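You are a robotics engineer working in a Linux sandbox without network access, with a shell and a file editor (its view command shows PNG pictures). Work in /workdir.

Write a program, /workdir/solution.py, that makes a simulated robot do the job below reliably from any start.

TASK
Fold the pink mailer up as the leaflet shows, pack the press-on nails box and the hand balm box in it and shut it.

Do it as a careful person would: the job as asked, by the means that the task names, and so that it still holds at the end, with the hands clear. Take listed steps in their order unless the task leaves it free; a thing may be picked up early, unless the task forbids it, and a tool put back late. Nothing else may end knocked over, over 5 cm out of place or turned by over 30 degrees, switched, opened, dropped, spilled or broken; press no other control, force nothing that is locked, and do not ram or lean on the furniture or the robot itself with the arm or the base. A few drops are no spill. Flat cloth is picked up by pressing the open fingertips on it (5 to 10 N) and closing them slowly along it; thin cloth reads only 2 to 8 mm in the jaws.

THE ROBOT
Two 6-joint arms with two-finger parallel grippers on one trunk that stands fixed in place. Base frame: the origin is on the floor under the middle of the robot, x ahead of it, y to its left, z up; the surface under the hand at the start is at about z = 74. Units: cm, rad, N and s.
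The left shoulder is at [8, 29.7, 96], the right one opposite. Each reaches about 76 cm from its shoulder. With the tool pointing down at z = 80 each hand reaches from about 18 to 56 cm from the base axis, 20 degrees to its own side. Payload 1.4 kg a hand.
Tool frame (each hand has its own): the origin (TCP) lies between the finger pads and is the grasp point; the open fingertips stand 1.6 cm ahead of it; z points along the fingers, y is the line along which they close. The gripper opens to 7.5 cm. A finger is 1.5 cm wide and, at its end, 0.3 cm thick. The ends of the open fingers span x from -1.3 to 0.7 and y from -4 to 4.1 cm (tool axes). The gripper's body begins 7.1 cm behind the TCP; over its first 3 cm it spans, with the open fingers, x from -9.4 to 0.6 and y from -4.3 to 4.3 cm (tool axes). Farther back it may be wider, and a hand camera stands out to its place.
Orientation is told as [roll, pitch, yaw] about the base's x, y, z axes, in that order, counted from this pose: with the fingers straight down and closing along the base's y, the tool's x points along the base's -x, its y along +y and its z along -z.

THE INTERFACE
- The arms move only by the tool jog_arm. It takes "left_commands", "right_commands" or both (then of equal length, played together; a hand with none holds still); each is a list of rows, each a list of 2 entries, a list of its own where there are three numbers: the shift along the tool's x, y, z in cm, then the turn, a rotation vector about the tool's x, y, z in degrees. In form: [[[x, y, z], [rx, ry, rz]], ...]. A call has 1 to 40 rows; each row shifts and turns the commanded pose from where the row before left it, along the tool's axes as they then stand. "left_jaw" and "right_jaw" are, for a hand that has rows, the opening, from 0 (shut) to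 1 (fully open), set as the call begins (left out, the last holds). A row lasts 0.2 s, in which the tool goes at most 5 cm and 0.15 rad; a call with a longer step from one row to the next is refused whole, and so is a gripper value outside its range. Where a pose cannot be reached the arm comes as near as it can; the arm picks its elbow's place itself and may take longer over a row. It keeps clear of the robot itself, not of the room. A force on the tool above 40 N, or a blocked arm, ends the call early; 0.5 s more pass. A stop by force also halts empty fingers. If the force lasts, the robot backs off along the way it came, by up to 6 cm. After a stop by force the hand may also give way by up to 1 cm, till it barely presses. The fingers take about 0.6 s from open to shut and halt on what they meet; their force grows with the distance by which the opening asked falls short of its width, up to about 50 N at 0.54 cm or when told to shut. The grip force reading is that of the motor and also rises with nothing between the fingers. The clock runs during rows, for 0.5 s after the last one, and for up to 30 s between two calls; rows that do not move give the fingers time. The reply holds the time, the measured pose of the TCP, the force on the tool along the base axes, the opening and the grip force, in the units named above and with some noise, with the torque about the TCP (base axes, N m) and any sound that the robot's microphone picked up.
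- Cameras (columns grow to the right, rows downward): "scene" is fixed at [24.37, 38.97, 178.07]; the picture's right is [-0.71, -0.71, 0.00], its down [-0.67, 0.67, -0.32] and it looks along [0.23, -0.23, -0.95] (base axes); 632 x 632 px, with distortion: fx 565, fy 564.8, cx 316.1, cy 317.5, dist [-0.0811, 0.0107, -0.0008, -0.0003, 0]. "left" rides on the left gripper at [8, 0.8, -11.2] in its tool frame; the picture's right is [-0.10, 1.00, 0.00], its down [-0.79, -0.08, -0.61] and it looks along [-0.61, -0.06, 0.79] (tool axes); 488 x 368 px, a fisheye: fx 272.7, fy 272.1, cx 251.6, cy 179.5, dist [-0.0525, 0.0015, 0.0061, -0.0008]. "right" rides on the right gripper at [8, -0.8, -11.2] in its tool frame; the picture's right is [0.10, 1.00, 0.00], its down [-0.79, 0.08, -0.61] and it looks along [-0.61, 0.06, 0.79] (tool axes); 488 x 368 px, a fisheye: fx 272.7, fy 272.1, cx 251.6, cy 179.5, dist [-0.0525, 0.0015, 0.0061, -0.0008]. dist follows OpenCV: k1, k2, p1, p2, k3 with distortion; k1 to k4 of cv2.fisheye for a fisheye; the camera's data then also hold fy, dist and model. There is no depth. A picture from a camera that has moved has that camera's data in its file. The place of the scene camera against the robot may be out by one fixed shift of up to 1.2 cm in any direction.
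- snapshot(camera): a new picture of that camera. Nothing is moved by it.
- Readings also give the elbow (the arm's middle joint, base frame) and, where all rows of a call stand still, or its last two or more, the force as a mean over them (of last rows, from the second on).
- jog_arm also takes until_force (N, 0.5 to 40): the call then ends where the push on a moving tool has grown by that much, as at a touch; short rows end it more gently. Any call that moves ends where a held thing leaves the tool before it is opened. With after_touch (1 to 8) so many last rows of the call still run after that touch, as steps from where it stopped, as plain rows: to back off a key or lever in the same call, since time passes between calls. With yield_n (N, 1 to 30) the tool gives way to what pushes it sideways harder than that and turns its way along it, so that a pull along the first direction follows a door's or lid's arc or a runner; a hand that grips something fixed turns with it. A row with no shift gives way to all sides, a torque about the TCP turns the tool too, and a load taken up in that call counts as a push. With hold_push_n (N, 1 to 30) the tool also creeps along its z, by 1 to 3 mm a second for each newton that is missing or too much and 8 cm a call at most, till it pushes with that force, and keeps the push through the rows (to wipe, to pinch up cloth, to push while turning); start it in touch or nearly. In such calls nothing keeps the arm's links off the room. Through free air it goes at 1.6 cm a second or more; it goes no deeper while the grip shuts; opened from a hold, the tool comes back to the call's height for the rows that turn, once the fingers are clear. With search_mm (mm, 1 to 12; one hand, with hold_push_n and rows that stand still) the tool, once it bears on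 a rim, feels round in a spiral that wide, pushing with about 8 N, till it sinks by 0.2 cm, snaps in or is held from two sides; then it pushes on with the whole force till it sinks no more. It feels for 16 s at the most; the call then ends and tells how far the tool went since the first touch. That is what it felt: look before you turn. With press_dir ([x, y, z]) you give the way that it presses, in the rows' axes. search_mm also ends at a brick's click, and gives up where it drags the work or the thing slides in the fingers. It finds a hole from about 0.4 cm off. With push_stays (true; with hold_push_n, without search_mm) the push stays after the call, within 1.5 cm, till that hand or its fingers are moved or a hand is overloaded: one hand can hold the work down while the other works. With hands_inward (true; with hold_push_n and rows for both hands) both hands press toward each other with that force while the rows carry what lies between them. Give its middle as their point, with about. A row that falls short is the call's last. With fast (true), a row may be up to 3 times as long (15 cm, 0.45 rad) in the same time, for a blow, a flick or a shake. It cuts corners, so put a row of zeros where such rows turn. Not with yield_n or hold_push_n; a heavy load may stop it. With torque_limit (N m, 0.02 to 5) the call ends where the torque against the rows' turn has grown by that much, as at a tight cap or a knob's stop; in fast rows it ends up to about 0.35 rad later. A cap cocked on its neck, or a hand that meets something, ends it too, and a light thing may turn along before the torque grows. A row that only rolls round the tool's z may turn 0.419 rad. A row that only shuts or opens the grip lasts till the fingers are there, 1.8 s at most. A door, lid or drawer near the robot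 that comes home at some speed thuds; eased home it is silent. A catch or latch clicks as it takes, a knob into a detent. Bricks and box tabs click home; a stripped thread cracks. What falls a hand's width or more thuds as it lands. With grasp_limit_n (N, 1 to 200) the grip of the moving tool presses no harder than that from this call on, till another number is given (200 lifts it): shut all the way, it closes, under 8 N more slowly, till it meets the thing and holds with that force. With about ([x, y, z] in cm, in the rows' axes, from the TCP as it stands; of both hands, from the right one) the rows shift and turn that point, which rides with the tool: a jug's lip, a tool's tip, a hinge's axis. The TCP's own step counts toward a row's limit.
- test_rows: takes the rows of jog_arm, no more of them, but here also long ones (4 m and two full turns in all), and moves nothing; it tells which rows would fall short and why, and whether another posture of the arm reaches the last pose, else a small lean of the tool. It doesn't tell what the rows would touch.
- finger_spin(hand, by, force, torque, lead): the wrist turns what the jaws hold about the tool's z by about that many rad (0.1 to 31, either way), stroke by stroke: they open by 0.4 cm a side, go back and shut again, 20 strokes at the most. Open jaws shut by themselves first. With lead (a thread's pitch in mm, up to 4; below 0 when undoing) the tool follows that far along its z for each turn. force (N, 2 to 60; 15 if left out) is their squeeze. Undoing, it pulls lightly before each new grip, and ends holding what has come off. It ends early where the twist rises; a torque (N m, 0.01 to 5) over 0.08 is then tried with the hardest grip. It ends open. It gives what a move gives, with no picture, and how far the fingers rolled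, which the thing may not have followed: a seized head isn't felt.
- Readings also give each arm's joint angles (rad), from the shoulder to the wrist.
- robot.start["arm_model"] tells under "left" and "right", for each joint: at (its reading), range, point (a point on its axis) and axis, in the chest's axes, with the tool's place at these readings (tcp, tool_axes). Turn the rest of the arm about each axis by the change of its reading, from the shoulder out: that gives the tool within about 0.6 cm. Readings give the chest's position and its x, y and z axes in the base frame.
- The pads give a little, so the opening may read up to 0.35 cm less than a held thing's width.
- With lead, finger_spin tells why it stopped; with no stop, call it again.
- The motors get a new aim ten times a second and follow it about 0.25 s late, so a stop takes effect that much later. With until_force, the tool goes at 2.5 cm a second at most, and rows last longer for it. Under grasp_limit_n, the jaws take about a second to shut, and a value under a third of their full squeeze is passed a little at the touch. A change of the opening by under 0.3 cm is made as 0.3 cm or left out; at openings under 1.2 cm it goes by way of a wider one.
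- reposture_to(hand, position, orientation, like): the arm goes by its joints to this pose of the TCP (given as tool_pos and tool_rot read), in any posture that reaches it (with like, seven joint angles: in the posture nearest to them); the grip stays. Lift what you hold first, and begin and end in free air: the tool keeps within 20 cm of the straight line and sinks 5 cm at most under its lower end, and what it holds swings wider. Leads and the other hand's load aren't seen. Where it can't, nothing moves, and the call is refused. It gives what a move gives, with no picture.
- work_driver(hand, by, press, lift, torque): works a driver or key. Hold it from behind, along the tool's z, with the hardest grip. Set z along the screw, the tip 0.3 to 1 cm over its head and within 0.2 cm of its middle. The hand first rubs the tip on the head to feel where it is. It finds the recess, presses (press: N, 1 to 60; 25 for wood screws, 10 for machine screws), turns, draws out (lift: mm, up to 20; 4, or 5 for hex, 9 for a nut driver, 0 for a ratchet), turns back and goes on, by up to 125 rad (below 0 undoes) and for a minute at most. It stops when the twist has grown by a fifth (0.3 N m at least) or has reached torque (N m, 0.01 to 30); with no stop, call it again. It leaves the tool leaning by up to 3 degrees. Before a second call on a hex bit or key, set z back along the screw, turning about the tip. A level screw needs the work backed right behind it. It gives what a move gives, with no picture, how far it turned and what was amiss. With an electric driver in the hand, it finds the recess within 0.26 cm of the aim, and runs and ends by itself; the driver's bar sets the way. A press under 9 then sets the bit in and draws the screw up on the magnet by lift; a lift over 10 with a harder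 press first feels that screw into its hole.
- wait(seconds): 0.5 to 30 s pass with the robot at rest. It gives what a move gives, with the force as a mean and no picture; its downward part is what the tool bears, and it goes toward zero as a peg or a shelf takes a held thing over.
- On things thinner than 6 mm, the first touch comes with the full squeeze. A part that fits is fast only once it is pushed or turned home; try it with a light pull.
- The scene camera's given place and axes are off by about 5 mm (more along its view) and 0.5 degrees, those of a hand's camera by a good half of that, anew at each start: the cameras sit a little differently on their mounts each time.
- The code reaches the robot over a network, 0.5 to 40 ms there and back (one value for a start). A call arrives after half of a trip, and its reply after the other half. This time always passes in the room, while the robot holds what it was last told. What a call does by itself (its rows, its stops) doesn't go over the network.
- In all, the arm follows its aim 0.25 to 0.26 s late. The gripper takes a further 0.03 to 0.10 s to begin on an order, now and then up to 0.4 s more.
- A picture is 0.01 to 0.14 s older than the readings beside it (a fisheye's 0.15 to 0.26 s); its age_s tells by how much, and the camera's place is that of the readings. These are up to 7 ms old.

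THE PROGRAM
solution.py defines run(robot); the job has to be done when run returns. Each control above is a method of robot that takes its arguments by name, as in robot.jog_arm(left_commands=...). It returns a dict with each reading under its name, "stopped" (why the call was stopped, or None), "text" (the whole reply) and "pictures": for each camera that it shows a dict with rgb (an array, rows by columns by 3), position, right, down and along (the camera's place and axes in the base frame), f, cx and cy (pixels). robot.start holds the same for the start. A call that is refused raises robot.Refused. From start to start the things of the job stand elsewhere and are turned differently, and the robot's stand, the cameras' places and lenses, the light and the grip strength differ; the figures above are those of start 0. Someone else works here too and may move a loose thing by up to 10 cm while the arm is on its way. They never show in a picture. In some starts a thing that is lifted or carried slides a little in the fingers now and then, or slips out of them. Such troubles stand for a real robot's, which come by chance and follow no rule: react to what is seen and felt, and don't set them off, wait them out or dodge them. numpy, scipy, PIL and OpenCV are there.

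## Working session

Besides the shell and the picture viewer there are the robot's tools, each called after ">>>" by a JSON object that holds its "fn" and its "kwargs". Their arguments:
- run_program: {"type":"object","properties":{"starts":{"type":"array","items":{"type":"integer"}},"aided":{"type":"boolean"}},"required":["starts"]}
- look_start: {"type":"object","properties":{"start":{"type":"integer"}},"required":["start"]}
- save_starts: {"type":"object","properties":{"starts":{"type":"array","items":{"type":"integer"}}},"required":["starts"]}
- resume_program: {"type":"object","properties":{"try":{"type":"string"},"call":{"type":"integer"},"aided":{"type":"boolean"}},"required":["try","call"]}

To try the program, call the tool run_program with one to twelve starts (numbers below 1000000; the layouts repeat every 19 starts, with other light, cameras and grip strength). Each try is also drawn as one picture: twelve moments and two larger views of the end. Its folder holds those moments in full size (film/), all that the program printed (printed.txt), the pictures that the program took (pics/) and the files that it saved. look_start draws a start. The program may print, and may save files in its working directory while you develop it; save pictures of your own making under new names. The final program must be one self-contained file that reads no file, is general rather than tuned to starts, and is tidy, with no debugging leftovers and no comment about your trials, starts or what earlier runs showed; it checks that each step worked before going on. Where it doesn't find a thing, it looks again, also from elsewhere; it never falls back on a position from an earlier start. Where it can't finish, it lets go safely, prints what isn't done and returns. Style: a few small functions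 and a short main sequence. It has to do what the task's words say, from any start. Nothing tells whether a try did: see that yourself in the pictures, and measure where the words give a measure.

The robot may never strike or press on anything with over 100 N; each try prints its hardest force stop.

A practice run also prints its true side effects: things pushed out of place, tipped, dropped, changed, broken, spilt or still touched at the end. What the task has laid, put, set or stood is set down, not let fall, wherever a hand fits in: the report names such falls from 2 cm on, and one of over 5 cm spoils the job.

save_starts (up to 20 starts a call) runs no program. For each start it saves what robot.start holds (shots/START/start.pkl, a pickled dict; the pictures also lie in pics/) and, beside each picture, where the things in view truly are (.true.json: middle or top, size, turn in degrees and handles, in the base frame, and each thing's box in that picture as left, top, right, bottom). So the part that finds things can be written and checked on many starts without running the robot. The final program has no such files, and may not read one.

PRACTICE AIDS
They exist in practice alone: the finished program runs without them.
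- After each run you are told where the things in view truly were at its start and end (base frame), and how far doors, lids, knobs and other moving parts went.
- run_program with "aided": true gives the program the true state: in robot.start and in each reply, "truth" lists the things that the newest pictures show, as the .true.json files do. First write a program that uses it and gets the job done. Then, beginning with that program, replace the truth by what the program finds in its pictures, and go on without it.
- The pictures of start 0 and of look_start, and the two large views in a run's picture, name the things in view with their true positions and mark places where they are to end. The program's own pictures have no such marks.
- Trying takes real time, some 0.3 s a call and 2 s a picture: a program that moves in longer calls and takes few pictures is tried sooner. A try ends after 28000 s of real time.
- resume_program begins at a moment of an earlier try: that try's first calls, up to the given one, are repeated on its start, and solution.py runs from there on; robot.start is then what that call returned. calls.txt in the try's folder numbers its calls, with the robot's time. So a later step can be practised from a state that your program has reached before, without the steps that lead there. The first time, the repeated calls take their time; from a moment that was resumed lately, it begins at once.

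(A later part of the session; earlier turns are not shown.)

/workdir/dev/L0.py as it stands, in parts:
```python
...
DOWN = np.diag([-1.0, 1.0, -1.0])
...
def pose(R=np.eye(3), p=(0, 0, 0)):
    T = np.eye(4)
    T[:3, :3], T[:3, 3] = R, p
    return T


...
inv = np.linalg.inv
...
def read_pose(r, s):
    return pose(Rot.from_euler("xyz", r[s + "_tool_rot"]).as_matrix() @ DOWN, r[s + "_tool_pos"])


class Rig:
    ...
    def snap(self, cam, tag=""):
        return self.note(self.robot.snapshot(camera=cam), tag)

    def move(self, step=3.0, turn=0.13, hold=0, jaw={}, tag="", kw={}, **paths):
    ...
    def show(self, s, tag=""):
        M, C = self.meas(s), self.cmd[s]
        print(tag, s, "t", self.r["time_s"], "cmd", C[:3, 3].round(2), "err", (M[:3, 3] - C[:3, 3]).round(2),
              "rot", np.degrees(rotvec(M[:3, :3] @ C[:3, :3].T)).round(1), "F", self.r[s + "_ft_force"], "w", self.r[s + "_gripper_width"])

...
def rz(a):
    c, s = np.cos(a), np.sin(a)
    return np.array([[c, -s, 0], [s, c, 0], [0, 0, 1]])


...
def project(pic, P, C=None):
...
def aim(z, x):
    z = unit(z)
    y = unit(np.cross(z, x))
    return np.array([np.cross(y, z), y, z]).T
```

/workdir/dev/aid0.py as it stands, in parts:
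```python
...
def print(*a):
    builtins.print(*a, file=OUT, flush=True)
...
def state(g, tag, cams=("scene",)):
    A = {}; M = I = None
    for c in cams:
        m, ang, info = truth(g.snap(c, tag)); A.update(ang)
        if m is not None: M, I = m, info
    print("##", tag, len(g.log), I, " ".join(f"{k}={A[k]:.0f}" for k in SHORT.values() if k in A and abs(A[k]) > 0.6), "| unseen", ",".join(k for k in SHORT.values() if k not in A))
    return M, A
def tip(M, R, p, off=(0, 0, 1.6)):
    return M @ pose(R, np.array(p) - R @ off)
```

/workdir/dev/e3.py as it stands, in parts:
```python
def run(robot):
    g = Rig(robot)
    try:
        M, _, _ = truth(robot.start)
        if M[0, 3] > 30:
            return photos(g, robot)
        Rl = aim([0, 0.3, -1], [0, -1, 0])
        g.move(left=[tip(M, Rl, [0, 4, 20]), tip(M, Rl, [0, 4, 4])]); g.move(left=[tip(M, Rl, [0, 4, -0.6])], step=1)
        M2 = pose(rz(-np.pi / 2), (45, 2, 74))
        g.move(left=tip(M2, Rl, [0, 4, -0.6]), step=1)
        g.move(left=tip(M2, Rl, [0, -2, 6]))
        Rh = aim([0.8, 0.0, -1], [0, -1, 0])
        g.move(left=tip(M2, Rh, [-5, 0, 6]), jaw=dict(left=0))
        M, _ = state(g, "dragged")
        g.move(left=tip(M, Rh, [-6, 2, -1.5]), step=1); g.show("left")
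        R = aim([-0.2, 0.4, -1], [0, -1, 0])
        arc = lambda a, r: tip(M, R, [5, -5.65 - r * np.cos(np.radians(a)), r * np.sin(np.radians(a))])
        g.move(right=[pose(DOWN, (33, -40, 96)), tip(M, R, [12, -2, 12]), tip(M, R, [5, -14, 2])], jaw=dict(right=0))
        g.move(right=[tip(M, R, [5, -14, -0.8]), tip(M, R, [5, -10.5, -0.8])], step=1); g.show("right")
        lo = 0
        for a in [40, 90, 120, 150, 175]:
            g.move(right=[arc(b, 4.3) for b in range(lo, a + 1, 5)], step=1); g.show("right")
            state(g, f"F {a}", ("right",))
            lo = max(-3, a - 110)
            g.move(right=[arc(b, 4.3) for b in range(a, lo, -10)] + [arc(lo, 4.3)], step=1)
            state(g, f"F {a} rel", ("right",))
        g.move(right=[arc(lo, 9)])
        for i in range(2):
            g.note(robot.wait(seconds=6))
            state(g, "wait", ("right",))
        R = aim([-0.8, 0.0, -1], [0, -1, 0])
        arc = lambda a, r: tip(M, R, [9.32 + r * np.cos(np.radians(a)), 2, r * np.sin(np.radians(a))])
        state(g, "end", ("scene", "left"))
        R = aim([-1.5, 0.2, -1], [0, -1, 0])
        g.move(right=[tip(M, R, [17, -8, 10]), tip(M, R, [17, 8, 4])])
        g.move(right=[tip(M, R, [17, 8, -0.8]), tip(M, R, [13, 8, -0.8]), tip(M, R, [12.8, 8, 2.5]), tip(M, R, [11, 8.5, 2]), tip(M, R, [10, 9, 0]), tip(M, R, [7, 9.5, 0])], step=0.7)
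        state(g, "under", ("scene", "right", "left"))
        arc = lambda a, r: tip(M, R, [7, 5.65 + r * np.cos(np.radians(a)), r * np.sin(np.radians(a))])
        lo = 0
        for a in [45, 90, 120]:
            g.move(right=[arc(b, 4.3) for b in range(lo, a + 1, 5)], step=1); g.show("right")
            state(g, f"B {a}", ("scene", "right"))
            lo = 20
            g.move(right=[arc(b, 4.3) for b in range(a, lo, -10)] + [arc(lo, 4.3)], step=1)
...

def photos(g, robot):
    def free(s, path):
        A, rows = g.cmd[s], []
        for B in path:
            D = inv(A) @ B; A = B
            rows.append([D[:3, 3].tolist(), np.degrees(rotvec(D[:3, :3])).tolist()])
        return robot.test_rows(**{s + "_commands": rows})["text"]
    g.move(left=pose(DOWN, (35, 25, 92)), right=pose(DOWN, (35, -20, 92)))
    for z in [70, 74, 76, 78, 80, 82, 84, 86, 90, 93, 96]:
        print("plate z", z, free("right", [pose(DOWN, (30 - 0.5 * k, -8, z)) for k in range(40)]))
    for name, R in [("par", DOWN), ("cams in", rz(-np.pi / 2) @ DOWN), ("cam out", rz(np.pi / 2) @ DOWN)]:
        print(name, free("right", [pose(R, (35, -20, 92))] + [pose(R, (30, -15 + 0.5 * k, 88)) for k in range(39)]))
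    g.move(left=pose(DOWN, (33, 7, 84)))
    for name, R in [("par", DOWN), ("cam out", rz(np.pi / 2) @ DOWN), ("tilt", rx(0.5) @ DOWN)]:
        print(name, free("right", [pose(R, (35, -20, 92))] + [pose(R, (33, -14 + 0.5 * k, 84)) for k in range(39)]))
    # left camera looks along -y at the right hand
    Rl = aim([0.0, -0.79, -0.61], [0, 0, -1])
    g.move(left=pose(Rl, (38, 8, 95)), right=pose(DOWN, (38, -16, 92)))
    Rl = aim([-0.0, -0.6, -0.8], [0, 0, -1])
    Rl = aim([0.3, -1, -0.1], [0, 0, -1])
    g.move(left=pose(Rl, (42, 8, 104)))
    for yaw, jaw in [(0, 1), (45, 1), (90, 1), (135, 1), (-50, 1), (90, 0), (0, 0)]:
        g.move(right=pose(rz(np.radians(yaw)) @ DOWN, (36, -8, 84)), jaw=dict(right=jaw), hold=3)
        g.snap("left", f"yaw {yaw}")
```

>>> {"fn": "run_program", "kwargs": {"starts": [8,7], "aided": true}}

```text
start 8: the program crashed; ended at 3 s after 2 calls; force stops 0; side effects: none; picture: runs/005_start8/film.png
truly, at the start (base frame, cm): pink mailer middle [26.1, 8.5, 74.1], turned -93.0 degrees; press-on nails box middle [46.8, -28.3, 75.6], turned -105.0 degrees; pink mailer inside top [26.5, 8.5, 74.3], turned -93.0 degrees; hand balm box middle [55.8, -30.7, 75.6], turned -105.0 degrees; guest towel middle [23.6, -49.0, 76.1], its own corners [[19.2, -44.2, 74.3], [25.2, -50.5, 74.6], [31.5, -59.0, 74.6], [28.8, -38.4, 74.5]], 35% lying open; pink mailer back wall middle [34.7, 8.0, 74.1], turned to -0.0 degrees (shut 90.0, open 0.0); pink mailer front wall middle [17.6, 8.9, 74.1], turned to 0.0 degrees (shut 90.0, open 0.0); pink mailer left outer wall middle [26.8, 20.7, 74.1], turned to -0.0 degrees (shut 90.0, open 0.0); pink mailer right outer wall middle [25.5, -3.7, 74.1], turned to -0.0 degrees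 (shut 90.0, open 0.0); pink mailer left back ear middle [35.1, 19.5, 74.1], turned to 0.0 degrees (shut 90.0, open 0.0); pink mailer left front ear middle [18.3, 20.4, 74.1], turned to -0.0 degrees (shut 90.0, open 0.0); pink mailer right back ear middle [33.9, -3.4, 74.1], turned to 0.0 degrees (shut 90.0, open 0.0); pink mailer right front ear middle [17.1, -2.5, 74.1], turned to -0.0 degrees (shut 90.0, open 0.0); pink mailer left wall top middle [26.9, 24.0, 74.1], turned to 0.0 degrees (shut 90.0, open 0.0); pink mailer right wall top middle [25.3, -7.0, 74.1], turned to 0.0 degrees (shut 90.0, open 0.0); pink mailer lid middle [43.1, 7.6, 74.1], turned to -0.0 degrees (shut 90.0, open 0.0)
truly, at the end (base frame, cm): pink mailer middle [26.1, 8.5, 74.1], turned -93.0 degrees; press-on nails box middle [46.8, -28.3, 75.6], turned -105.0 degrees; pink mailer inside top [26.5, 8.5, 74.3], turned -93.0 degrees; hand balm box middle [55.8, -30.7, 75.6], turned -105.0 degrees; pink mailer back wall middle [34.7, 8.0, 74.1], turned to -0.0 degrees (shut 90.0, open 0.0); pink mailer left back ear middle [35.1, 19.5, 74.1], turned to 0.0 degrees (shut 90.0, open 0.0); pink mailer left outer wall middle [26.8, 20.7, 74.1], turned to -0.0 degrees (shut 90.0, open 0.0); pink mailer front wall middle [17.6, 8.9, 74.1], turned to 0.0 degrees (shut 90.0, open 0.0); pink mailer right back ear middle [33.9, -3.4, 74.1], turned to 0.0 degrees (shut 90.0, open 0.0); pink mailer lid middle [43.1, 7.6, 74.1], turned to -0.0 degrees (shut 90.0, open 0.0); pink mailer right outer wall middle [25.5, -3.7, 74.1], turned to -0.0 degrees (shut 90.0, open 0.0); pink mailer left wall top middle [26.9, 24.0, 74.1], turned to 0.0 degrees (shut 90.0, open 0.0); pink mailer left lid wing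 middle [43.7, 17.9, 74.1], turned to 0.0 degrees (shut 90.0, open 0.0); pink mailer right wall top middle [25.3, -7.0, 74.1], turned to 0.0 degrees (shut 90.0, open 0.0); pink mailer left front ear middle [18.3, 20.4, 74.1], turned to -0.0 degrees (shut 90.0, open 0.0); pink mailer right lid wing middle [42.6, -2.7, 74.1], turned to 0.0 degrees (shut 90.0, open 0.0)
truly, parts that move: pink mailer back wall turns from 90 (shut) to 0 (open) degrees: -0 at the start, -0 to -0 on the way, -0 at the end; pink mailer front wall turns from 90 (shut) to 0 (open) degrees: 0 at the start, 0 to 0 on the way, 0 at the end; pink mailer left outer wall turns from 90 (shut) to 0 (open) degrees: -0 at the start, -0 to -0 on the way, -0 at the end; pink mailer right outer wall turns from 90 (shut) to 0 (open) degrees: -0 at the start, -0 to -0 on the way, -0 at the end; pink mailer left back ear turns from 90 (shut) to 0 (open) degrees: 0 at the start, 0 to 0 on the way, 0 at the end; pink mailer left front ear turns from 90 (shut) to 0 (open) degrees: -0 at the start, -0 to -0 on the way, -0 at the end; pink mailer right back ear turns from 90 (shut) to 0 (open) degrees: 0 at the start, 0 to 0 on the way, 0 at the end; pink mailer right front ear turns from 90 (shut) to 0 (open) degrees: -0 at the start, -0 to -0 on the way, -0 at the end
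Traceback (most recent call last):
  File "solution.py", line 215, in run
    g.move(left=[tip(M, Rl, [0, 4, 20]), tip(M, Rl, [0, 4, 4])]); g.move(left=[tip(M, Rl, [0, 4, -0.6])], step=1)
                                                                  ~~~~~~^^^^^^^^^^^^^^^^^^^^^^^^^^^^^^^^^^^^^^^^^
  File "solution.py", line 83, in move
    raise RuntimeError(k + str(r[k]))
RuntimeError: left hand out of reach, approached as far as the arm canrow 3 (row 3: the arm would meet the robot's body; short by 0.3 cm and 0.0 rad)

start 7: the program crashed; ended at 20 s after 30 calls; force stops 0; side effects: none; picture: runs/005_start7/film.png
truly, at the start (base frame, cm): pink mailer middle [37.1, 5.5, 74.1], turned -66.0 degrees; press-on nails box middle [49.1, -24.0, 75.6], turned 175.0 degrees; pink mailer inside top [37.5, 5.7, 74.3], turned -66.0 degrees; hand balm box middle [48.3, -33.3, 75.6], turned 175.0 degrees; pink mailer left outer wall middle [32.1, 16.7, 74.1], turned to -0.0 degrees (shut 90.0, open 0.0); pink mailer front wall middle [29.3, 2.0, 74.1], turned to 0.0 degrees (shut 90.0, open 0.0); pink mailer left front ear middle [24.7, 12.6, 74.1], turned to -0.0 degrees (shut 90.0, open 0.0); pink mailer left wall top middle [30.8, 19.7, 74.1], turned to 0.0 degrees (shut 90.0, open 0.0); pink mailer back wall middle [44.9, 9.0, 74.1], turned to -0.0 degrees (shut 90.0, open 0.0); pink mailer left back ear middle [40.1, 19.4, 74.1], turned to 0.0 degrees (shut 90.0, open 0.0); pink mailer left inner wall middle [29.5, 22.6, 74.1], turned to 0.0 degrees (shut 90.0, open 0.0); pink mailer right front ear middle [34.1, -8.4, 74.1], turned to -0.0 degrees (shut 90.0, open 0.0); pink mailer right outer wall middle [42.1, -5.7, 74.1], turned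 to -0.0 degrees (shut 90.0, open 0.0); pink mailer right back ear middle [49.5, -1.5, 74.1], turned to 0.0 degrees (shut 90.0, open 0.0); pink mailer lid middle [52.6, 12.4, 74.1], turned to -0.0 degrees (shut 90.0, open 0.0); pink mailer left lid wing middle [48.5, 21.9, 74.1], turned to 0.0 degrees (shut 90.0, open 0.0)
truly, at the end (base frame, cm): pink mailer middle [37.1, 5.5, 74.1], turned -66.0 degrees; press-on nails box middle [49.1, -24.0, 75.6], turned 175.0 degrees; pink mailer inside top [37.5, 5.7, 74.3], turned -66.0 degrees; hand balm box middle [48.3, -33.3, 75.6], turned 175.0 degrees; pink mailer right front ear middle [34.1, -8.4, 74.1], turned to -0.0 degrees (shut 90.0, open 0.0); pink mailer right outer wall middle [42.1, -5.7, 74.1], turned to -0.0 degrees (shut 90.0, open 0.0); pink mailer right wall top middle [43.4, -8.6, 74.1], turned to 0.0 degrees (shut 90.0, open 0.0); pink mailer right inner wall middle [44.7, -11.5, 74.1], turned to 0.0 degrees (shut 90.0, open 0.0); pink mailer front wall middle [29.3, 2.0, 74.1], turned to 0.0 degrees (shut 90.0, open 0.0); pink mailer right back ear middle [49.5, -1.5, 74.1], turned to 0.0 degrees (shut 90.0, open 0.0); pink mailer back wall middle [44.9, 9.0, 74.1], turned to -0.0 degrees (shut 90.0, open 0.0); pink mailer left front ear middle [24.7, 12.6, 74.1], turned to -0.0 degrees (shut 90.0, open 0.0); pink mailer right lid wing middle [56.9, 3.0, 74.1], turned to 0.0 degrees (shut 90.0, open 0.0); pink mailer left outer wall middle [32.1, 16.7, 74.1], turned to -0.0 degrees (shut 90.0, open 0.0); order board middle [48.7, -28.5, 74.4], turned 175.0 degrees; pink mailer lid middle [52.6, 12.4, 74.1], turned to -0.0 degrees (shut 90.0, open 0.0)
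truly, parts that move: pink mailer left outer wall turns from 90 (shut) to 0 (open) degrees: -0 at the start, -0 to -0 on the way, -0 at the end; pink mailer front wall turns from 90 (shut) to 0 (open) degrees: 0 at the start, 0 to 0 on the way, 0 at the end; pink mailer left front ear turns from 90 (shut) to 0 (open) degrees: -0 at the start, -0 to -0 on the way, -0 at the end; pink mailer left wall top turns from 90 (shut) to 0 (open) degrees: 0 at the start, 0 to 0 on the way, 0 at the end; pink mailer back wall turns from 90 (shut) to 0 (open) degrees: -0 at the start, -0 to -0 on the way, -0 at the end; pink mailer left back ear turns from 90 (shut) to 0 (open) degrees: 0 at the start, 0 to 0 on the way, 0 at the end; pink mailer left inner wall turns from 90 (shut) to 0 (open) degrees: 0 at the start, 0 to 0 on the way, 0 at the end; pink mailer right front ear turns from 90 (shut) to 0 (open) degrees: -0 at the start, -0 to -0 on the way, -0 at the end
Traceback (most recent call last):
  File "solution.py", line 213, in run
    return photos(g, robot)
  File "solution.py", line 279, in photos
    g.move(right=pose(rz(np.radians(yaw)) @ DOWN, (36, -8, 84)), jaw=dict(right=jaw), hold=3)
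    ~~~~~~^^^^^^^^^^^^^^^^^^^^^^^^^^^^^^^^^^^^^^^^^^^^^^^^^^^^^^^^^^^^^^^^^^^^^^^^^^^^^^^^^^^
  File "solution.py", line 83, in move
    raise RuntimeError(k + str(r[k]))
RuntimeError: right hand out of reach, approached as far as the arm canrow 4 (row 4: joint 6 at its end (1 is at the shoulder); short by 0.1 cm and 0.07 rad)
```

```bash
cd /workdir; for d in $(ls -d runs/* | tail -2); do echo $d; cut -c1-170 $d/out.txt; done
```

```text
runs/005_start7
plate z 70 right hand would fall short: row 9, 10, 11, 12, 13, 14, 15, 16, 17, 18, 19, 20, 21, 22, 23, 24, 25, 26, 27, 28, 29, 30, 31, 32, 33, 34, 35, 36, 37, 38, 39, 40 
plate z 74 right hand would fall short: row 9, 10, 11, 12, 13, 14, 15, 16, 17, 18, 19, 20, 21, 22, 23, 24, 25, 26, 27, 28, 29, 30, 31, 32, 33, 34, 35, 36, 37, 38, 39, 40 
plate z 76 right hand would fall short: row 28, 29, 30, 31, 32, 33, 34, 35, 36, 37, 38, 39, 40 (row 28: the arm would meet the robot's body; short by 0.7 cm and 0.0 rad; 
plate z 78 right hand would fall short: row 28, 29, 30, 31, 32, 33, 34, 35, 36, 37, 38, 39, 40 (row 28: the arm would meet the robot's body; short by 0.7 cm and 0.0 rad; 
plate z 80 right hand would fall short: row 28, 29, 30, 31, 32, 33, 34, 35, 36, 37, 38, 39, 40 (row 28: the arm would meet the robot's body; short by 0.7 cm and 0.0 rad; 
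plate z 82 right hand would fall short: row 28, 29, 30, 31, 32, 33, 34, 35, 36, 37, 38, 39, 40 (row 28: the arm would meet the robot's body; short by 0.7 cm and 0.0 rad; 
plate z 84 right hand would fall short: row 28, 29, 30, 31, 32, 33, 34, 35, 36, 37, 38, 39, 40 (row 28: the arm would meet the robot's body; short by 0.7 cm and 0.0 rad; 
plate z 86 right hand would fall short: row 28, 29, 30, 31, 32, 33, 34, 35, 36, 37, 38, 39, 40 (row 28: the arm would meet the robot's body; short by 0.6 cm and 0.0 rad; 
plate z 90 every row is in reach
plate z 93 every row is in reach
plate z 96 every row is in reach
par every row is in reach
cams in right hand would fall short: row 8, 9, 10, 11, 12, 13, 14, 15, 16, 17, 18, 19, 20, 21, 22, 23, 24, 25, 26, 27, 28, 29, 30, 31, 32, 33, 34, 35, 36, 37, 38, 39, 40 
cam out every row is in reach
par right hand would fall short: row 14, 15, 16, 17, 18, 19, 20, 21, 22, 23, 24, 25, 26, 27, 28, 29, 30, 31, 32, 33, 34, 35, 36, 37, 38, 39, 40 (row 14: the arm would mee
cam out right hand would fall short: row 12, 13, 14, 15, 16, 17, 18, 19, 20, 21, 22, 23, 24, 25, 26, 27, 28, 29, 30, 31, 32, 33, 34, 35, 36, 37, 38, 39, 40 (row 12: the a
tilt right hand would fall short: row 30, 31, 32, 33, 34, 35, 36, 37, 38, 39, 40 (row 30: the arm would meet the other arm; short by 0.3 cm and 0.0 rad; no clear posture 
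runs/005_start8
```

```bash
cd /workdir/dev; cat > t.py <<'EOF'
from L0 import *
L=pickle.load(open('../runs/005_start7/log.pkl','rb'))
out=[]
for e in L:
    r=e['r']
    if 'left_tool_pos' in r: last=r
    if r['pictures']:
        p=r['pictures']['left'];T=read_pose(last,'right')
        c=(inv(T)@np.r_[p['position'],1])[:3];print(e['tag'],c)
        A,Z=np.meshgrid(np.arange(-13,12,1/18),np.arange(-28,4,1/18))
        P=np.stack([A,0*A+np.sign(c[1])*4,Z],-1) if abs(c[1])>abs(c[0]) else np.stack([0*A,A,Z],-1)
        m=project(p,P@T[:3,:3].T+T[:3,3]).astype(np.float32)
        im=cv2.remap(p['rgb'][:,:,::-1].copy(),m[...,0],m[...,1],cv2.INTER_CUBIC)
        im=(255*(im/255.)**0.6).astype(np.uint8)
        for a in range(-10,11,5):
            for z in range(-25,4,5): cv2.circle(im,((a+13)*18,(z+28)*18),2,(0,0,255),-1)
        out.append(im)
cv2.imwrite('../v/a.png',np.hstack(out))
EOF
python3 t.py
```

```text
yaw 0 [ -3.48667938  27.68278422 -12.01457552]
yaw 45 [-21.8924978   17.26687506 -12.74069723]
yaw 90 [-27.64446579  -2.94773275 -13.57569456]
yaw 135 [-17.41009672 -21.6959854  -13.49652361]
```

View /workdir/v/a.png

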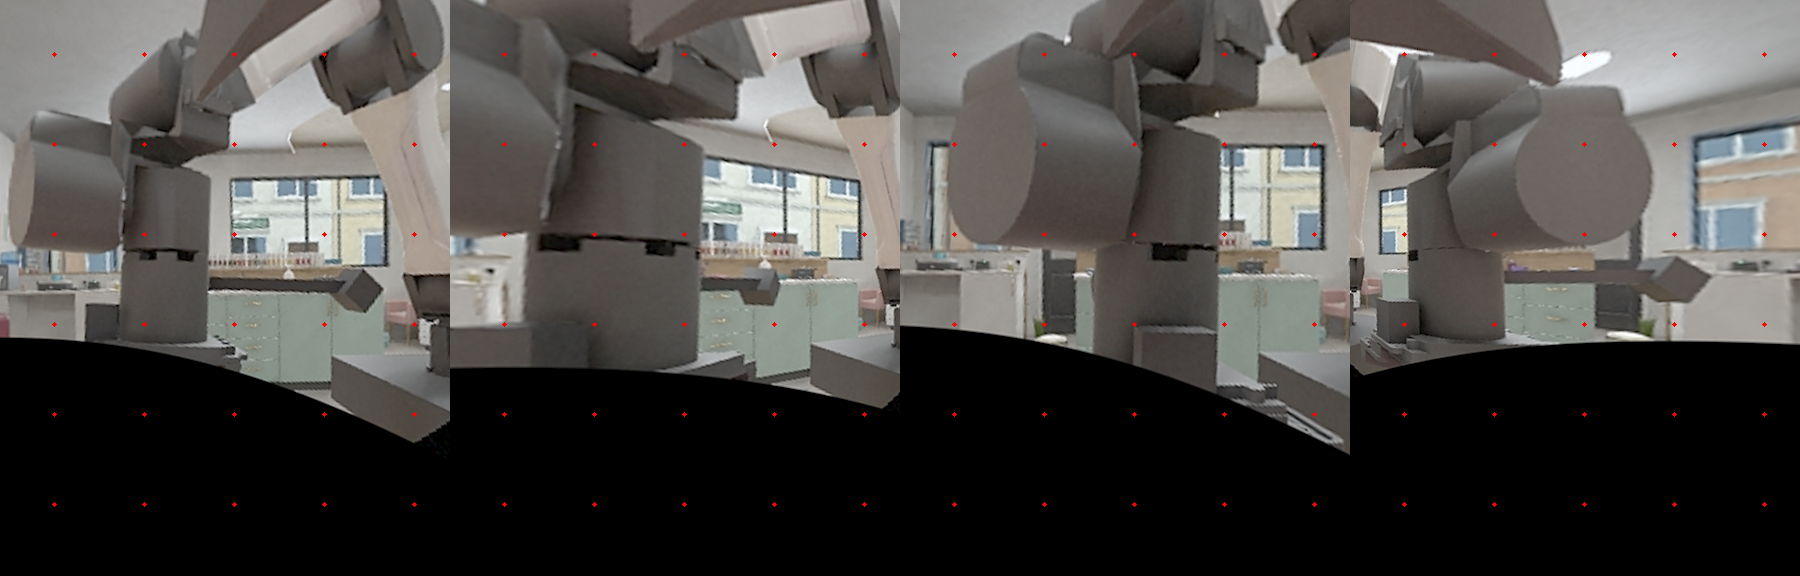

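```bash
cd /workdir/dev
python3 - <<'EOF'
s=open('e3.py').read()
s=s.replace('''        if M[0, 3] > 30:
            return photos(g, robot)
''','''        photos(g, robot)
''').replace('Rl = aim([0, 0.3, -1], [0, -1, 0])','Rl = aim([0, 0.1, -1], [0, -1, 0])').replace("pose(DOWN, (33, -40, 96)), tip","tip").replace('(45, 2, 74)','(43, 3, 74)')
s=s[:s.index('def photos')]+'''def photos(g, robot):
    Rl = aim([0.0, -0.6, -0.8], [0, 0, -1])
    g.move(left=pose(DOWN, (35, 25, 92)), right=pose(DOWN, (35, -20, 92)))
    g.move(left=pose(Rl, (38, 9, 84)))
    for yaw, jaw in [(0, 1), (90, 1), (90, 0), (0, 0)]:
        g.move(right=pose(rz(np.radians(yaw)) @ DOWN, (36, -12, 82)), jaw=dict(right=jaw), hold=3)
        g.snap("left", f"yaw {yaw}")
    g.move(left=pose(DOWN, (35, 15, 92)), right=pose(DOWN, (35, -25, 92)))
'''
open('e3.py','w').write(s)
EOF
cat L0.py aid0.py e3.py > ../solution.py
```

```text
(no output)
```

>>> {"fn": "run_program", "kwargs": {"starts": [8], "aided": true}}

```text
start 8: the program crashed; ended at 37 s after 19 calls; force stops 0; side effects: order box is still touched; picture: runs/006_start8/film.png
truly, at the start (base frame, cm): pink mailer middle [26.1, 8.5, 74.1], turned -93.0 degrees; press-on nails box middle [46.8, -28.3, 75.6], turned -105.0 degrees; pink mailer inside top [26.5, 8.5, 74.3], turned -93.0 degrees; hand balm box middle [55.8, -30.7, 75.6], turned -105.0 degrees; guest towel middle [23.6, -49.0, 76.1], its own corners [[19.2, -44.2, 74.3], [25.2, -50.5, 74.6], [31.5, -59.0, 74.6], [28.8, -38.4, 74.5]], 35% lying open; pink mailer back wall middle [34.7, 8.0, 74.1], turned to -0.0 degrees (shut 90.0, open 0.0); pink mailer front wall middle [17.6, 8.9, 74.1], turned to 0.0 degrees (shut 90.0, open 0.0);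 pink mailer left outer wall middle [26.8, 20.7, 74.1], turned to -0.0 degrees (shut 90.0, open 0.0); pink mailer right outer wall middle [25.5, -3.7, 74.1], turned to -0.0 degrees (shut 90.0, open 0.0); pink mailer left back ear middle [35.1, 19.5, 74.1], turned to 0.0 degrees (shut 90.0, open 0.0); pink mailer left front ear middle [18.3, 20.4, 74.1], turned to -0.0 degrees (shut 90.0, open 0.0); pink mailer right back ear middle [33.9, -3.4, 74.1], turned to 0.0 degrees (shut 90.0, open 0.0); pink mailer right front ear middle [17.1, -2.5, 74.1], turned to -0.0 degrees (shut 90.0, open 0.0); pink mailer left wall top middle [26.9, 24.0, 74.1], turned to 0.0 degrees (shut 90.0, open 0.0); pink mailer right wall top middle [25.3, -7.0, 74.1], turned to 0.0 degrees (shut 90.0, open 0.0); pink mailer lid middle [43.1, 7.6, 74.1], turned to -0.0 degrees (shut 90.0, open 0.0)
truly, at the end (base frame, cm): pink mailer middle [36.1, 3.2, 74.1], turned -81.0 degrees; press-on nails box middle [46.8, -28.3, 75.6], turned -105.0 degrees; pink mailer inside top [36.5, 3.2, 74.3], turned -81.0 degrees; hand balm box middle [55.8, -30.7, 75.6], turned -105.0 degrees; pink mailer left back ear middle [42.6, 15.8, 74.2], turned to 0.0 degrees (shut 90.0, open 0.0); pink mailer right front ear middle [29.5, -9.5, 74.2], turned to 0.0 degrees (shut 90.0, open 0.0); pink mailer left outer wall middle [34.2, 15.3, 74.2], turned to 0.0 degrees (shut 90.0, open 0.0); pink mailer back wall middle [44.5, 4.5, 74.2], turned to 0.0 degrees (shut 90.0, open 0.0); pink mailer front wall middle [27.6, 1.8, 74.2], turned to 0.0 degrees (shut 90.0, open 0.0); pink mailer left wall top middle [33.7, 18.5, 74.2], turned to 0.0 degrees (shut 90.0, open 0.0); pink mailer left inner wall middle [33.2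, 21.6, 74.2], turned to -0.0 degrees (shut 90.0, open 0.0); pink mailer right outer wall middle [38.0, -8.9, 74.2], turned to 0.0 degrees (shut 90.0, open 0.0); pink mailer left front ear middle [26.0, 13.2, 74.2], turned to 0.0 degrees (shut 90.0, open 0.0); pink mailer left lid wing middle [51.3, 16.0, 74.2], turned to 0.0 degrees (shut 90.0, open 0.0); pink mailer lid middle [52.8, 5.8, 74.2], turned to -0.0 degrees (shut 90.0, open 0.0); pink mailer right wall top middle [38.4, -12.1, 74.2], turned to -0.0 degrees (shut 90.0, open 0.0)
truly, parts that move: pink mailer back wall turns from 90 (shut) to 0 (open) degrees: -0 at the start, -0 to -0 on the way, 0 at the end; pink mailer front wall turns from 90 (shut) to 0 (open) degrees: 0 at the start, 0 to 0 on the way, 0 at the end; pink mailer left outer wall turns from 90 (shut) to 0 (open) degrees: -0 at the start, -0 to -0 on the way, 0 at the end; pink mailer right outer wall turns from 90 (shut) to 0 (open) degrees: -0 at the start, -0 to -0 on the way, 0 at the end; pink mailer left back ear turns from 90 (shut) to 0 (open) degrees: 0 at the start, 0 to 0 on the way, 0 at the end; pink mailer left front ear turns from 90 (shut) to 0 (open) degrees: -0 at the start, -0 to -0 on the way, 0 at the end; pink mailer right back ear turns from 90 (shut) to 0 (open) degrees: 0 at the start, 0 to 0 on the way, 0 at the end; pink mailer right front ear turns from 90 (shut) to 0 (open) degrees: -0 at the start, -0 to -0 on the way, 0 at the end
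Traceback (most recent call last):
  File "solution.py", line 224, in run
    g.move(right=[tip(M, R, [12, -2, 12]), tip(M, R, [5, -14, 2])], jaw=dict(right=0))
    ~~~~~~^^^^^^^^^^^^^^^^^^^^^^^^^^^^^^^^^^^^^^^^^^^^^^^^^^^^^^^^^^^^^^^^^^^^^^^^^^^^
  File "solution.py", line 83, in move
    raise RuntimeError(k + str(r[k]))
RuntimeError: right hand out of reach, approached as far as the arm canrow 11 (row 11: the arm would meet the robot's body; short by 0.9 cm and 0.0 rad)
```

```bash
cd /workdir; cat $(ls -d runs/* | tail -1)/out.txt | cut -c1-150; python3 dev/sheet.py -1 all 45: 5 380; cp v/a.png v/b.png; sed -i 's/005_start7/006_start8/; s/for e in L:/for e in L[:10]:/; s/np.arange(-28,4/np.arange(-16,4/; s/z+28/z+16/; s/range(-25,4/range(-15,4/' dev/t.py; cd dev; python3 t.py
```

```text
## dragged 17 ([36.1, 3.2, 74.2], -81.0, 0)  | unseen Ro,Rt,Ri,RF
 left t 34.1 cmd [36.98 10.43 73.75] err [ 1.74 -0.67  2.36] rot [-4.4 -2.6  0. ] F [4.7, 3.0, 7.3] w 0.0
yaw 0 [-2.62958102 34.78734511 -5.86323492]
yaw 90 [-34.60842468  -1.84957369  -6.82510941]
yaw 90 [-34.59486858  -1.85874184  -6.89442867]
yaw 0 [-2.84664105 34.32453489 -6.73179315]Traceback (most recent call last):
  File "/workdir/dev/sheet.py", line 28, in <module>
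    cv2.imwrite('/workdir/v/a.png',np.vstack([np.hstack(ims[i:i+cols]) for i in range(0,len(ims),cols)]))
                                   ~~~~~~~~~^^^^^^^^^^^^^^^^^^^^^^^^^^^^^^^^^^^^^^^^^^^^^^^^^^^^^^^^^^^^
    return _nx.concatenate(arrs, 0, dtype=dtype, casting=casting)
           ~~~~~~~~~~~~~~~^^^^^^^^^^^^^^^^^^^^^^^^^^^^^^^^^^^^^^^
ValueError: need at least one array to concatenate
```

View /workdir/v/a.png

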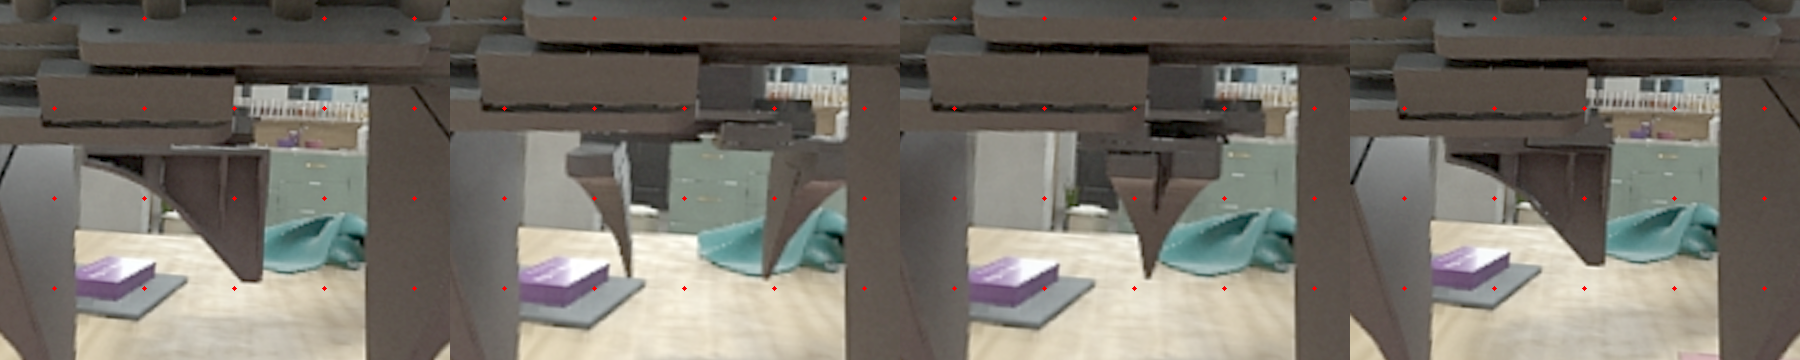

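```bash
cd /workdir/dev
cat >> aid0.py <<'EOF'

class Replay:
    """Feeds the logged replies of an earlier try to the program, then hands over to the robot."""
    def __init__(self, robot, run, n):
        self.robot, self.n, self.i = robot, n, 0
        self.old = pickle.load(open(f"/workdir/runs/{run}/log.pkl", "rb"))
        self.Refused = robot.Refused
        s = int(run.split("start")[1].split("_")[0])
        self.start = pickle.load(open(f"/workdir/shots/{s}/start.pkl", "rb"))
        import json
        self.start["truth"] = json.load(open(f"/workdir/shots/{s}/pics/000_scene.true.json"))["things"]
    def __getattr__(self, name):
        def call(**kw):
            self.i += 1
            return self.old[self.i - 1]["r"] if self.i <= self.n else getattr(self.robot, name)(**kw)
        return call
EOF
sed -i 's/R = aim(\[-0.2, 0.4, -1\], \[0, -1, 0\])/R = aim([-0.3, 0.1, -1], [1, -0.2, 0])/; s/^    g = Rig(robot)/    robot = Replay(robot, "006_start8", 18); g = Rig(robot)/; s/\[5, -5.65 - r/[7, -5.65 - r/; s/\[5, -1/[7, -1/g' e3.py
cat L0.py aid0.py e3.py > ../solution.py; tail -3 ../runs/006_start8/calls.txt
```

```text
17 31.6 s snapshot
18 34.1 s jog_arm
19 36.9 s jog_arm
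```

>>> {"fn": "resume_program", "kwargs": {"try": "006_start8", "call": 18, "aided": true}}

```text
start 8: the program ran to its end; ended at 120 s after 49 calls; force stops 0; side effects: order box is still touched; picture: runs/007_start8/film.png
truly, at the start (base frame, cm): pink mailer middle [26.1, 8.5, 74.1], turned -93.0 degrees; press-on nails box middle [46.8, -28.3, 75.6], turned -105.0 degrees; pink mailer inside top [26.5, 8.5, 74.3], turned -93.0 degrees; hand balm box middle [55.8, -30.7, 75.6], turned -105.0 degrees; guest towel middle [23.6, -49.0, 76.1], its own corners [[19.2, -44.2, 74.3], [25.2, -50.5, 74.6], [31.5, -59.0, 74.6], [28.8, -38.4, 74.5]], 35% lying open; pink mailer back wall middle [34.7, 8.0, 74.1], turned to -0.0 degrees (shut 90.0, open 0.0); pink mailer front wall middle [17.6, 8.9, 74.1], turned to 0.0 degrees (shut 90.0, open 0.0); pink mailer left outer wall middle [26.8, 20.7, 74.1], turned to -0.0 degrees (shut 90.0, open 0.0); pink mailer right outer wall middle [25.5, -3.7, 74.1], turned to -0.0 degrees (shut 90.0, open 0.0); pink mailer left back ear middle [35.1, 19.5, 74.1], turned to 0.0 degrees (shut 90.0, open 0.0); pink mailer left front ear middle [18.3, 20.4, 74.1], turned to -0.0 degrees (shut 90.0, open 0.0); pink mailer right back ear middle [33.9, -3.4, 74.1], turned to 0.0 degrees (shut 90.0, open 0.0); pink mailer right front ear middle [17.1, -2.5, 74.1], turned to -0.0 degrees (shut 90.0, open 0.0); pink mailer left wall top middle [26.9, 24.0, 74.1], turned to 0.0 degrees (shut 90.0, open 0.0); pink mailer right wall top middle [25.3, -7.0, 74.1], turned to 0.0 degrees (shut 90.0, open 0.0); pink mailer lid middle [43.1, 7.6, 74.1], turned to -0.0 degrees (shut 90.0, open 0.0)
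truly, at the end (base frame, cm): pink mailer middle [36.2, 3.1, 74.1], turned -80.0 degrees; press-on nails box middle [46.8, -28.3, 75.6], turned -105.0 degrees; pink mailer inside top [36.6, 3.2, 74.3], turned -80.0 degrees; hand balm box middle [55.8, -30.7, 75.6], turned -105.0 degrees; pink mailer right back ear middle [46.4, -6.8, 74.2], turned to 0.0 degrees (shut 90.0, open 0.0); pink mailer left back ear middle [42.5, 15.8, 74.2], turned to 0.0 degrees (shut 90.0, open 0.0); pink mailer left outer wall middle [34.1, 15.2, 74.2], turned to 0.0 degrees (shut 90.0, open 0.0); pink mailer back wall middle [44.6, 4.5, 74.1], turned to -0.0 degrees (shut 90.0, open 0.0); pink mailer right lid wing middle [54.7, -4.2, 74.2], turned to 0.0 degrees (shut 90.0, open 0.0); pink mailer left wall top middle [33.6, 18.4, 74.2], turned to 0.0 degrees (shut 90.0, open 0.0); pink mailer right outer wall middle [38.2, -9.0, 74.2], turned to 0.0 degrees (shut 90.0, open 0.0); pink mailer lid middle [52.9, 5.9, 74.2], turned to 0.0 degrees (shut 90.0, open 0.0); pink mailer right wall top middle [38.8, -12.2, 74.2], turned to -0.0 degrees (shut 90.0, open 0.0); pink mailer left inner wall middle [33.0, 21.5, 74.2], turned to -0.0 degrees (shut 90.0, open 0.0); pink mailer left front ear middle [25.9, 13.0, 74.2], turned to 0.0 degrees (shut 90.0, open 0.0); pink mailer left lid wing middle [51.2, 16.1, 74.2], turned to 0.0 degrees (shut 90.0, open 0.0)
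truly, parts that move: pink mailer back wall turns from 90 (shut) to 0 (open) degrees: -0 at the start, -0 to -0 on the way, -0 at the end; pink mailer front wall turns from 90 (shut) to 0 (open) degrees: 0 at the start, 0 to 0 on the way, -0 at the end; pink mailer left outer wall turns from 90 (shut) to 0 (open) degrees: -0 at the start, -0 to -0 on the way, 0 at the end; pink mailer right outer wall turns from 90 (shut) to 0 (open) degrees: -0 at the start, -0 to -0 on the way, 0 at the end; pink mailer left back ear turns from 90 (shut) to 0 (open) degrees: 0 at the start, 0 to 0 on the way, 0 at the end; pink mailer left front ear turns from 90 (shut) to 0 (open) degrees: -0 at the start, -0 to -0 on the way, 0 at the end; pink mailer right back ear turns from 90 (shut) to 0 (open) degrees: 0 at the start, 0 to 0 on the way, 0 at the end; pink mailer right front ear turns from 90 (shut) to 0 (open) degrees: -0 at the start, -0 to -0 on the way, 0 at the end
```

```bash
cd /workdir; cat $(ls -d runs/* | tail -1)/out.txt | cut -c1-150
```

```text
## dragged 17 ([36.1, 3.2, 74.2], -81.0, 0)  | unseen Ro,Rt,Ri,RF
 left t 34.1 cmd [36.98 10.43 73.75] err [ 1.74 -0.67  2.36] rot [-4.4 -2.6  0. ] F [4.7, 3.0, 7.3] w 0.0
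 right t 40.4 cmd [26.75 -5.83 74.73] err [-2.71 -0.6   1.08] rot [-0.9  6.  -0.3] F [-9.5, -2.9, 14.5] w 0.0
 right t 42.7 cmd [28.28 -5.59 78.29] err [-0.5  -0.12 -0.58] rot [-0.3  1.2 -0. ] F [-0.4, 0.1, -2.6] w 0.0
## F 40 22 ([36.1, 3.1, 74.1], -81.0, 0)  | unseen Ri,RB,Rw,T
## F 40 rel 24 ([36.1, 3.1, 74.1], -81.0, 0)  | unseen RB,lid,Rw,T
 right t 48.8 cmd [31.31 -5.11 79.82] err [-0.03 -0.11  0.07] rot [-0.1 -0.5 -0.4] F [-3.0, -0.9, 0.3] w 0.0
## F 90 26 ([36.1, 3.1, 74.1], -81.0, 0)  | unseen RB,lid,Rw,T
## F 90 rel 28 ([36.1, 3.1, 74.1], -81.0, 0)  | unseen RB,lid,Rw,T
 right t 57.0 cmd [33.46 -4.77 79.36] err [-0.03 -0.02  0.16] rot [-0.1 -0.4 -0.4] F [-3.5, -1.7, 0.9] w 0.0
## F 120 30 ([36.1, 3.1, 74.1], -81.0, 0)  | unseen lid,Lw,Rw,T
## F 120 rel 32 ([36.1, 3.1, 74.1], -81.0, 0)  | unseen RB,lid,Rw,T
 right t 66.3 cmd [35.21 -4.49 77.68] err [-0.26 -0.25  0.16] rot [-0.6  0.1 -0.3] F [-5.3, -3.8, 1.3] w 0.0
## F 150 34 ([36.1, 3.1, 74.1], -81.0, 0)  | unseen lid,Lw,Rw,T
## F 150 rel 36 ([36.1, 3.1, 74.1], -81.0, 0)  | unseen RB,lid,Rw,T
 right t 75.3 cmd [35.77 -4.4  75.9 ] err [-0.28 -0.16  0.32] rot [-0.6  0.1 -0.4] F [-3.7, -3.6, 2.1] w 0.0
## F 175 38 ([36.1, 3.1, 74.1], -81.0, 0)  | unseen lid,Lw,Rw,T
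## F 175 rel 40 ([36.1, 3.1, 74.1], -81.0, 0)  | unseen RB,lid,Rw,T
## wait 43 ([36.1, 3.1, 74.1], -81.0, 0)  | unseen Ri,RB,Rw,T
## wait 45 ([36.1, 3.1, 74.1], -81.0, 0)  | unseen Ri,RB,Rw,T
## end 47 ([36.1, 3.1, 74.1], -81.0, 0)  | unseen Ri,RB,Rw,T
## under 52 ([36.2, 3.1, 74.1], -80.0, 0)  | unseen F,RF,Lw,T
 right t 105.6 cmd [45.81 -3.69 77.92] err [ 0.03 -0.24 -0.52] rot [0.3 0.7 0. ] F [5.0, 0.6, -2.8] w 0.0
## B 45 55 ([36.2, 3.1, 74.1], -80.0, 0)  | unseen F,RF,Lw,T
## B 45 rel 57 ([36.2, 3.1, 74.1], -80.0, 0)  | unseen F,Ri,RF,T
 right t 110.5 cmd [42.81 -4.16 79.18] err [ 0.06 -0.22 -0.56] rot [ 0.1  0.7 -0. ] F [4.0, 0.6, -1.7] w 0.0
## B 90 60 ([36.2, 3.1, 74.1], -80.0, 0)  | unseen F,RF,lid,T
## B 90 rel 62 ([36.2, 3.1, 74.1], -80.0, 0)  | unseen F,Ri,RF,T
 right t 117.3 cmd [40.68 -4.5  78.61] err [ 0.1  -0.18 -0.45] rot [ 0.2  0.8 -0. ] F [5.1, -0.2, -2.9] w 0.0
## B 120 65 ([36.2, 3.1, 74.1], -80.0, 0)  | unseen F,lid,Rw,T
## B 120 rel 67 ([36.2, 3.1, 74.1], -80.0, 0)  | unseen F,Ri,RF,T
```

```bash
cd /workdir/dev
python3 - <<'EOF'
s=open('e3.py').read()
s=s.replace('''[tip(M, R, [7, -14, -0.8]), tip(M, R, [7, -10.5, -0.8])], step=1); g.show("right")''','''[tip(M, R, [7, -13, 1]), tip(M, R, [7, -13, -0.8]), tip(M, R, [7, -9, -0.8]), tip(M, R, [7, -9, 0]), tip(M, R, [7, -9, 2.5])], step=0.5); g.show("right")
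        assert state(g, "lift", ("right",))[1]["F"] > 3''').replace('lo = 0\n        for a in [40, 90','lo = 35\n        for a in [50, 90').replace('max(-3, a - 110)','max(5, a - 100)').replace('a + 1, 5','a + 6, 10')
s=s.replace("tip(M, R, [17, 8, -0.8]), tip(M, R, [13, 8, -0.8]), tip(M, R, [12.8, 8, 2.5]), tip(M, R, [11, 8.5, 2]), tip(M, R, [10, 9, 0]), tip(M, R, [7, 9.5, 0])","tip(M, R, [16, 8, -0.6]), tip(M, R, [12, 8, -0.6]), tip(M, R, [12, 8, 3]), tip(M, R, [11, 8.5, 2]), tip(M, R, [10, 9, 0]), tip(M, R, [6, 9.5, 0])")
open('e3.py','w').write(s)
EOF
cat L0.py aid0.py e3.py > ../solution.py
```

```text
(no output)
```

>>> {"fn": "resume_program", "kwargs": {"try": "006_start8", "call": 18, "aided": true}}

```text
start 8: the program crashed; ended at 44 s after 3 calls; force stops 0; side effects: order box is still touched; picture: runs/008_start8/film.png
truly, at the start (base frame, cm): pink mailer middle [26.1, 8.5, 74.1], turned -93.0 degrees; press-on nails box middle [46.8, -28.3, 75.6], turned -105.0 degrees; pink mailer inside top [26.5, 8.5, 74.3], turned -93.0 degrees; hand balm box middle [55.8, -30.7, 75.6], turned -105.0 degrees; guest towel middle [23.6, -49.0, 76.1], its own corners [[19.2, -44.2, 74.3], [25.2, -50.5, 74.6], [31.5, -59.0, 74.6], [28.8, -38.4, 74.5]], 35% lying open; pink mailer back wall middle [34.7, 8.0, 74.1], turned to -0.0 degrees (shut 90.0, open 0.0); pink mailer front wall middle [17.6, 8.9, 74.1], turned to 0.0 degrees (shut 90.0, open 0.0); pink mailer left outer wall middle [26.8, 20.7, 74.1], turned to -0.0 degrees (shut 90.0, open 0.0); pink mailer right outer wall middle [25.5, -3.7, 74.1], turned to -0.0 degrees (shut 90.0, open 0.0); pink mailer left back ear middle [35.1, 19.5, 74.1], turned to 0.0 degrees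 (shut 90.0, open 0.0); pink mailer left front ear middle [18.3, 20.4, 74.1], turned to -0.0 degrees (shut 90.0, open 0.0); pink mailer right back ear middle [33.9, -3.4, 74.1], turned to 0.0 degrees (shut 90.0, open 0.0); pink mailer right front ear middle [17.1, -2.5, 74.1], turned to -0.0 degrees (shut 90.0, open 0.0); pink mailer left wall top middle [26.9, 24.0, 74.1], turned to 0.0 degrees (shut 90.0, open 0.0); pink mailer right wall top middle [25.3, -7.0, 74.1], turned to 0.0 degrees (shut 90.0, open 0.0); pink mailer lid middle [43.1, 7.6, 74.1], turned to -0.0 degrees (shut 90.0, open 0.0)
truly, at the end (base frame, cm): pink mailer middle [36.3, 3.1, 74.1], turned -80.0 degrees; press-on nails box middle [46.8, -28.3, 75.6], turned -105.0 degrees; pink mailer inside top [36.7, 3.1, 74.3], turned -80.0 degrees; hand balm box middle [55.8, -30.7, 75.6], turned -105.0 degrees; pink mailer right front ear middle [30.0, -9.7, 74.2], turned to 0.0 degrees (shut 90.0, open 0.0); pink mailer left back ear middle [42.6, 15.8, 74.2], turned to 0.0 degrees (shut 90.0, open 0.0); pink mailer left outer wall middle [34.1, 15.1, 74.2], turned to 0.0 degrees (shut 90.0, open 0.0); pink mailer back wall middle [44.7, 4.6, 74.2], turned to 0.0 degrees (shut 90.0, open 0.0); pink mailer front wall middle [27.9, 1.6, 74.2], turned to 0.0 degrees (shut 90.0, open 0.0); pink mailer left wall top middle [33.6, 18.3, 74.2], turned to 0.0 degrees (shut 90.0, open 0.0); pink mailer right outer wall middle [38.5, -9.0, 74.2], turned to 0.1 degrees (shut 90.0, open 0.0); pink mailer right wall top middle [39.0, -12.2, 74.2], turned to -0.0 degrees (shut 90.0, open 0.0); pink mailer left inner wall middle [33.0, 21.4, 74.2], turned to -0.0 degrees (shut 90.0, open 0.0); pink mailer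 left front ear middle [26.0, 12.9, 74.2], turned to 0.0 degrees (shut 90.0, open 0.0); pink mailer left lid wing middle [51.3, 16.2, 74.2], turned to 0.0 degrees (shut 90.0, open 0.0); pink mailer lid middle [53.0, 6.0, 74.2], turned to -0.0 degrees (shut 90.0, open 0.0)
truly, parts that move: pink mailer back wall turns from 90 (shut) to 0 (open) degrees: -0 at the start, -0 to -0 on the way, 0 at the end; pink mailer front wall turns from 90 (shut) to 0 (open) degrees: 0 at the start, 0 to 0 on the way, 0 at the end; pink mailer left outer wall turns from 90 (shut) to 0 (open) degrees: -0 at the start, -0 to -0 on the way, 0 at the end; pink mailer right outer wall turns from 90 (shut) to 0 (open) degrees: -0 at the start, -0 to 0.1 on the way, 0.1 at the end; pink mailer left back ear turns from 90 (shut) to 0 (open) degrees: 0 at the start, 0 to 0 on the way, 0 at the end; pink mailer left front ear turns from 90 (shut) to 0 (open) degrees: -0 at the start, -0 to -0 on the way, 0 at the end; pink mailer right back ear turns from 90 (shut) to 0 (open) degrees: 0 at the start, 0 to 0 on the way, 0 at the end; pink mailer right front ear turns from 90 (shut) to 0 (open) degrees: -0 at the start, -0 to -0 on the way, 0 at the end
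Traceback (most recent call last):
  File "solution.py", line 242, in run
    assert state(g, "lift", ("right",))[1]["F"] > 3
           ^^^^^^^^^^^^^^^^^^^^^^^^^^^^^^^^^^^^^^^^
AssertionError
```

```bash
cd /workdir; cat $(ls -d runs/* | tail -1)/out.txt | cut -c1-150; python3 dev/sheet.py -1 all 38: 5 380
```

```text
## dragged 17 ([36.1, 3.2, 74.2], -81.0, 0)  | unseen Ro,Rt,Ri,RF
 left t 34.1 cmd [36.98 10.43 73.75] err [ 1.74 -0.67  2.36] rot [-4.4 -2.6  0. ] F [4.7, 3.0, 7.3] w 0.0
 right t 43.8 cmd [28.23 -5.6  78.03] err [-0.6  -0.17 -0.58] rot [-0.5  1.3 -0.1] F [0.9, 2.9, -3.0] w 0.0
## lift 21 ([36.3, 3.1, 74.1], -80.0, 0)  | unseen Ri,RB,Rw,TTraceback (most recent call last):
  File "/workdir/dev/sheet.py", line 28, in <module>
    cv2.imwrite('/workdir/v/a.png',np.vstack([np.hstack(ims[i:i+cols]) for i in range(0,len(ims),cols)]))
                                   ~~~~~~~~~^^^^^^^^^^^^^^^^^^^^^^^^^^^^^^^^^^^^^^^^^^^^^^^^^^^^^^^^^^^^
    return _nx.concatenate(arrs, 0, dtype=dtype, casting=casting)
           ~~~~~~~~~~~~~~~^^^^^^^^^^^^^^^^^^^^^^^^^^^^^^^^^^^^^^^
ValueError: need at least one array to concatenate
```

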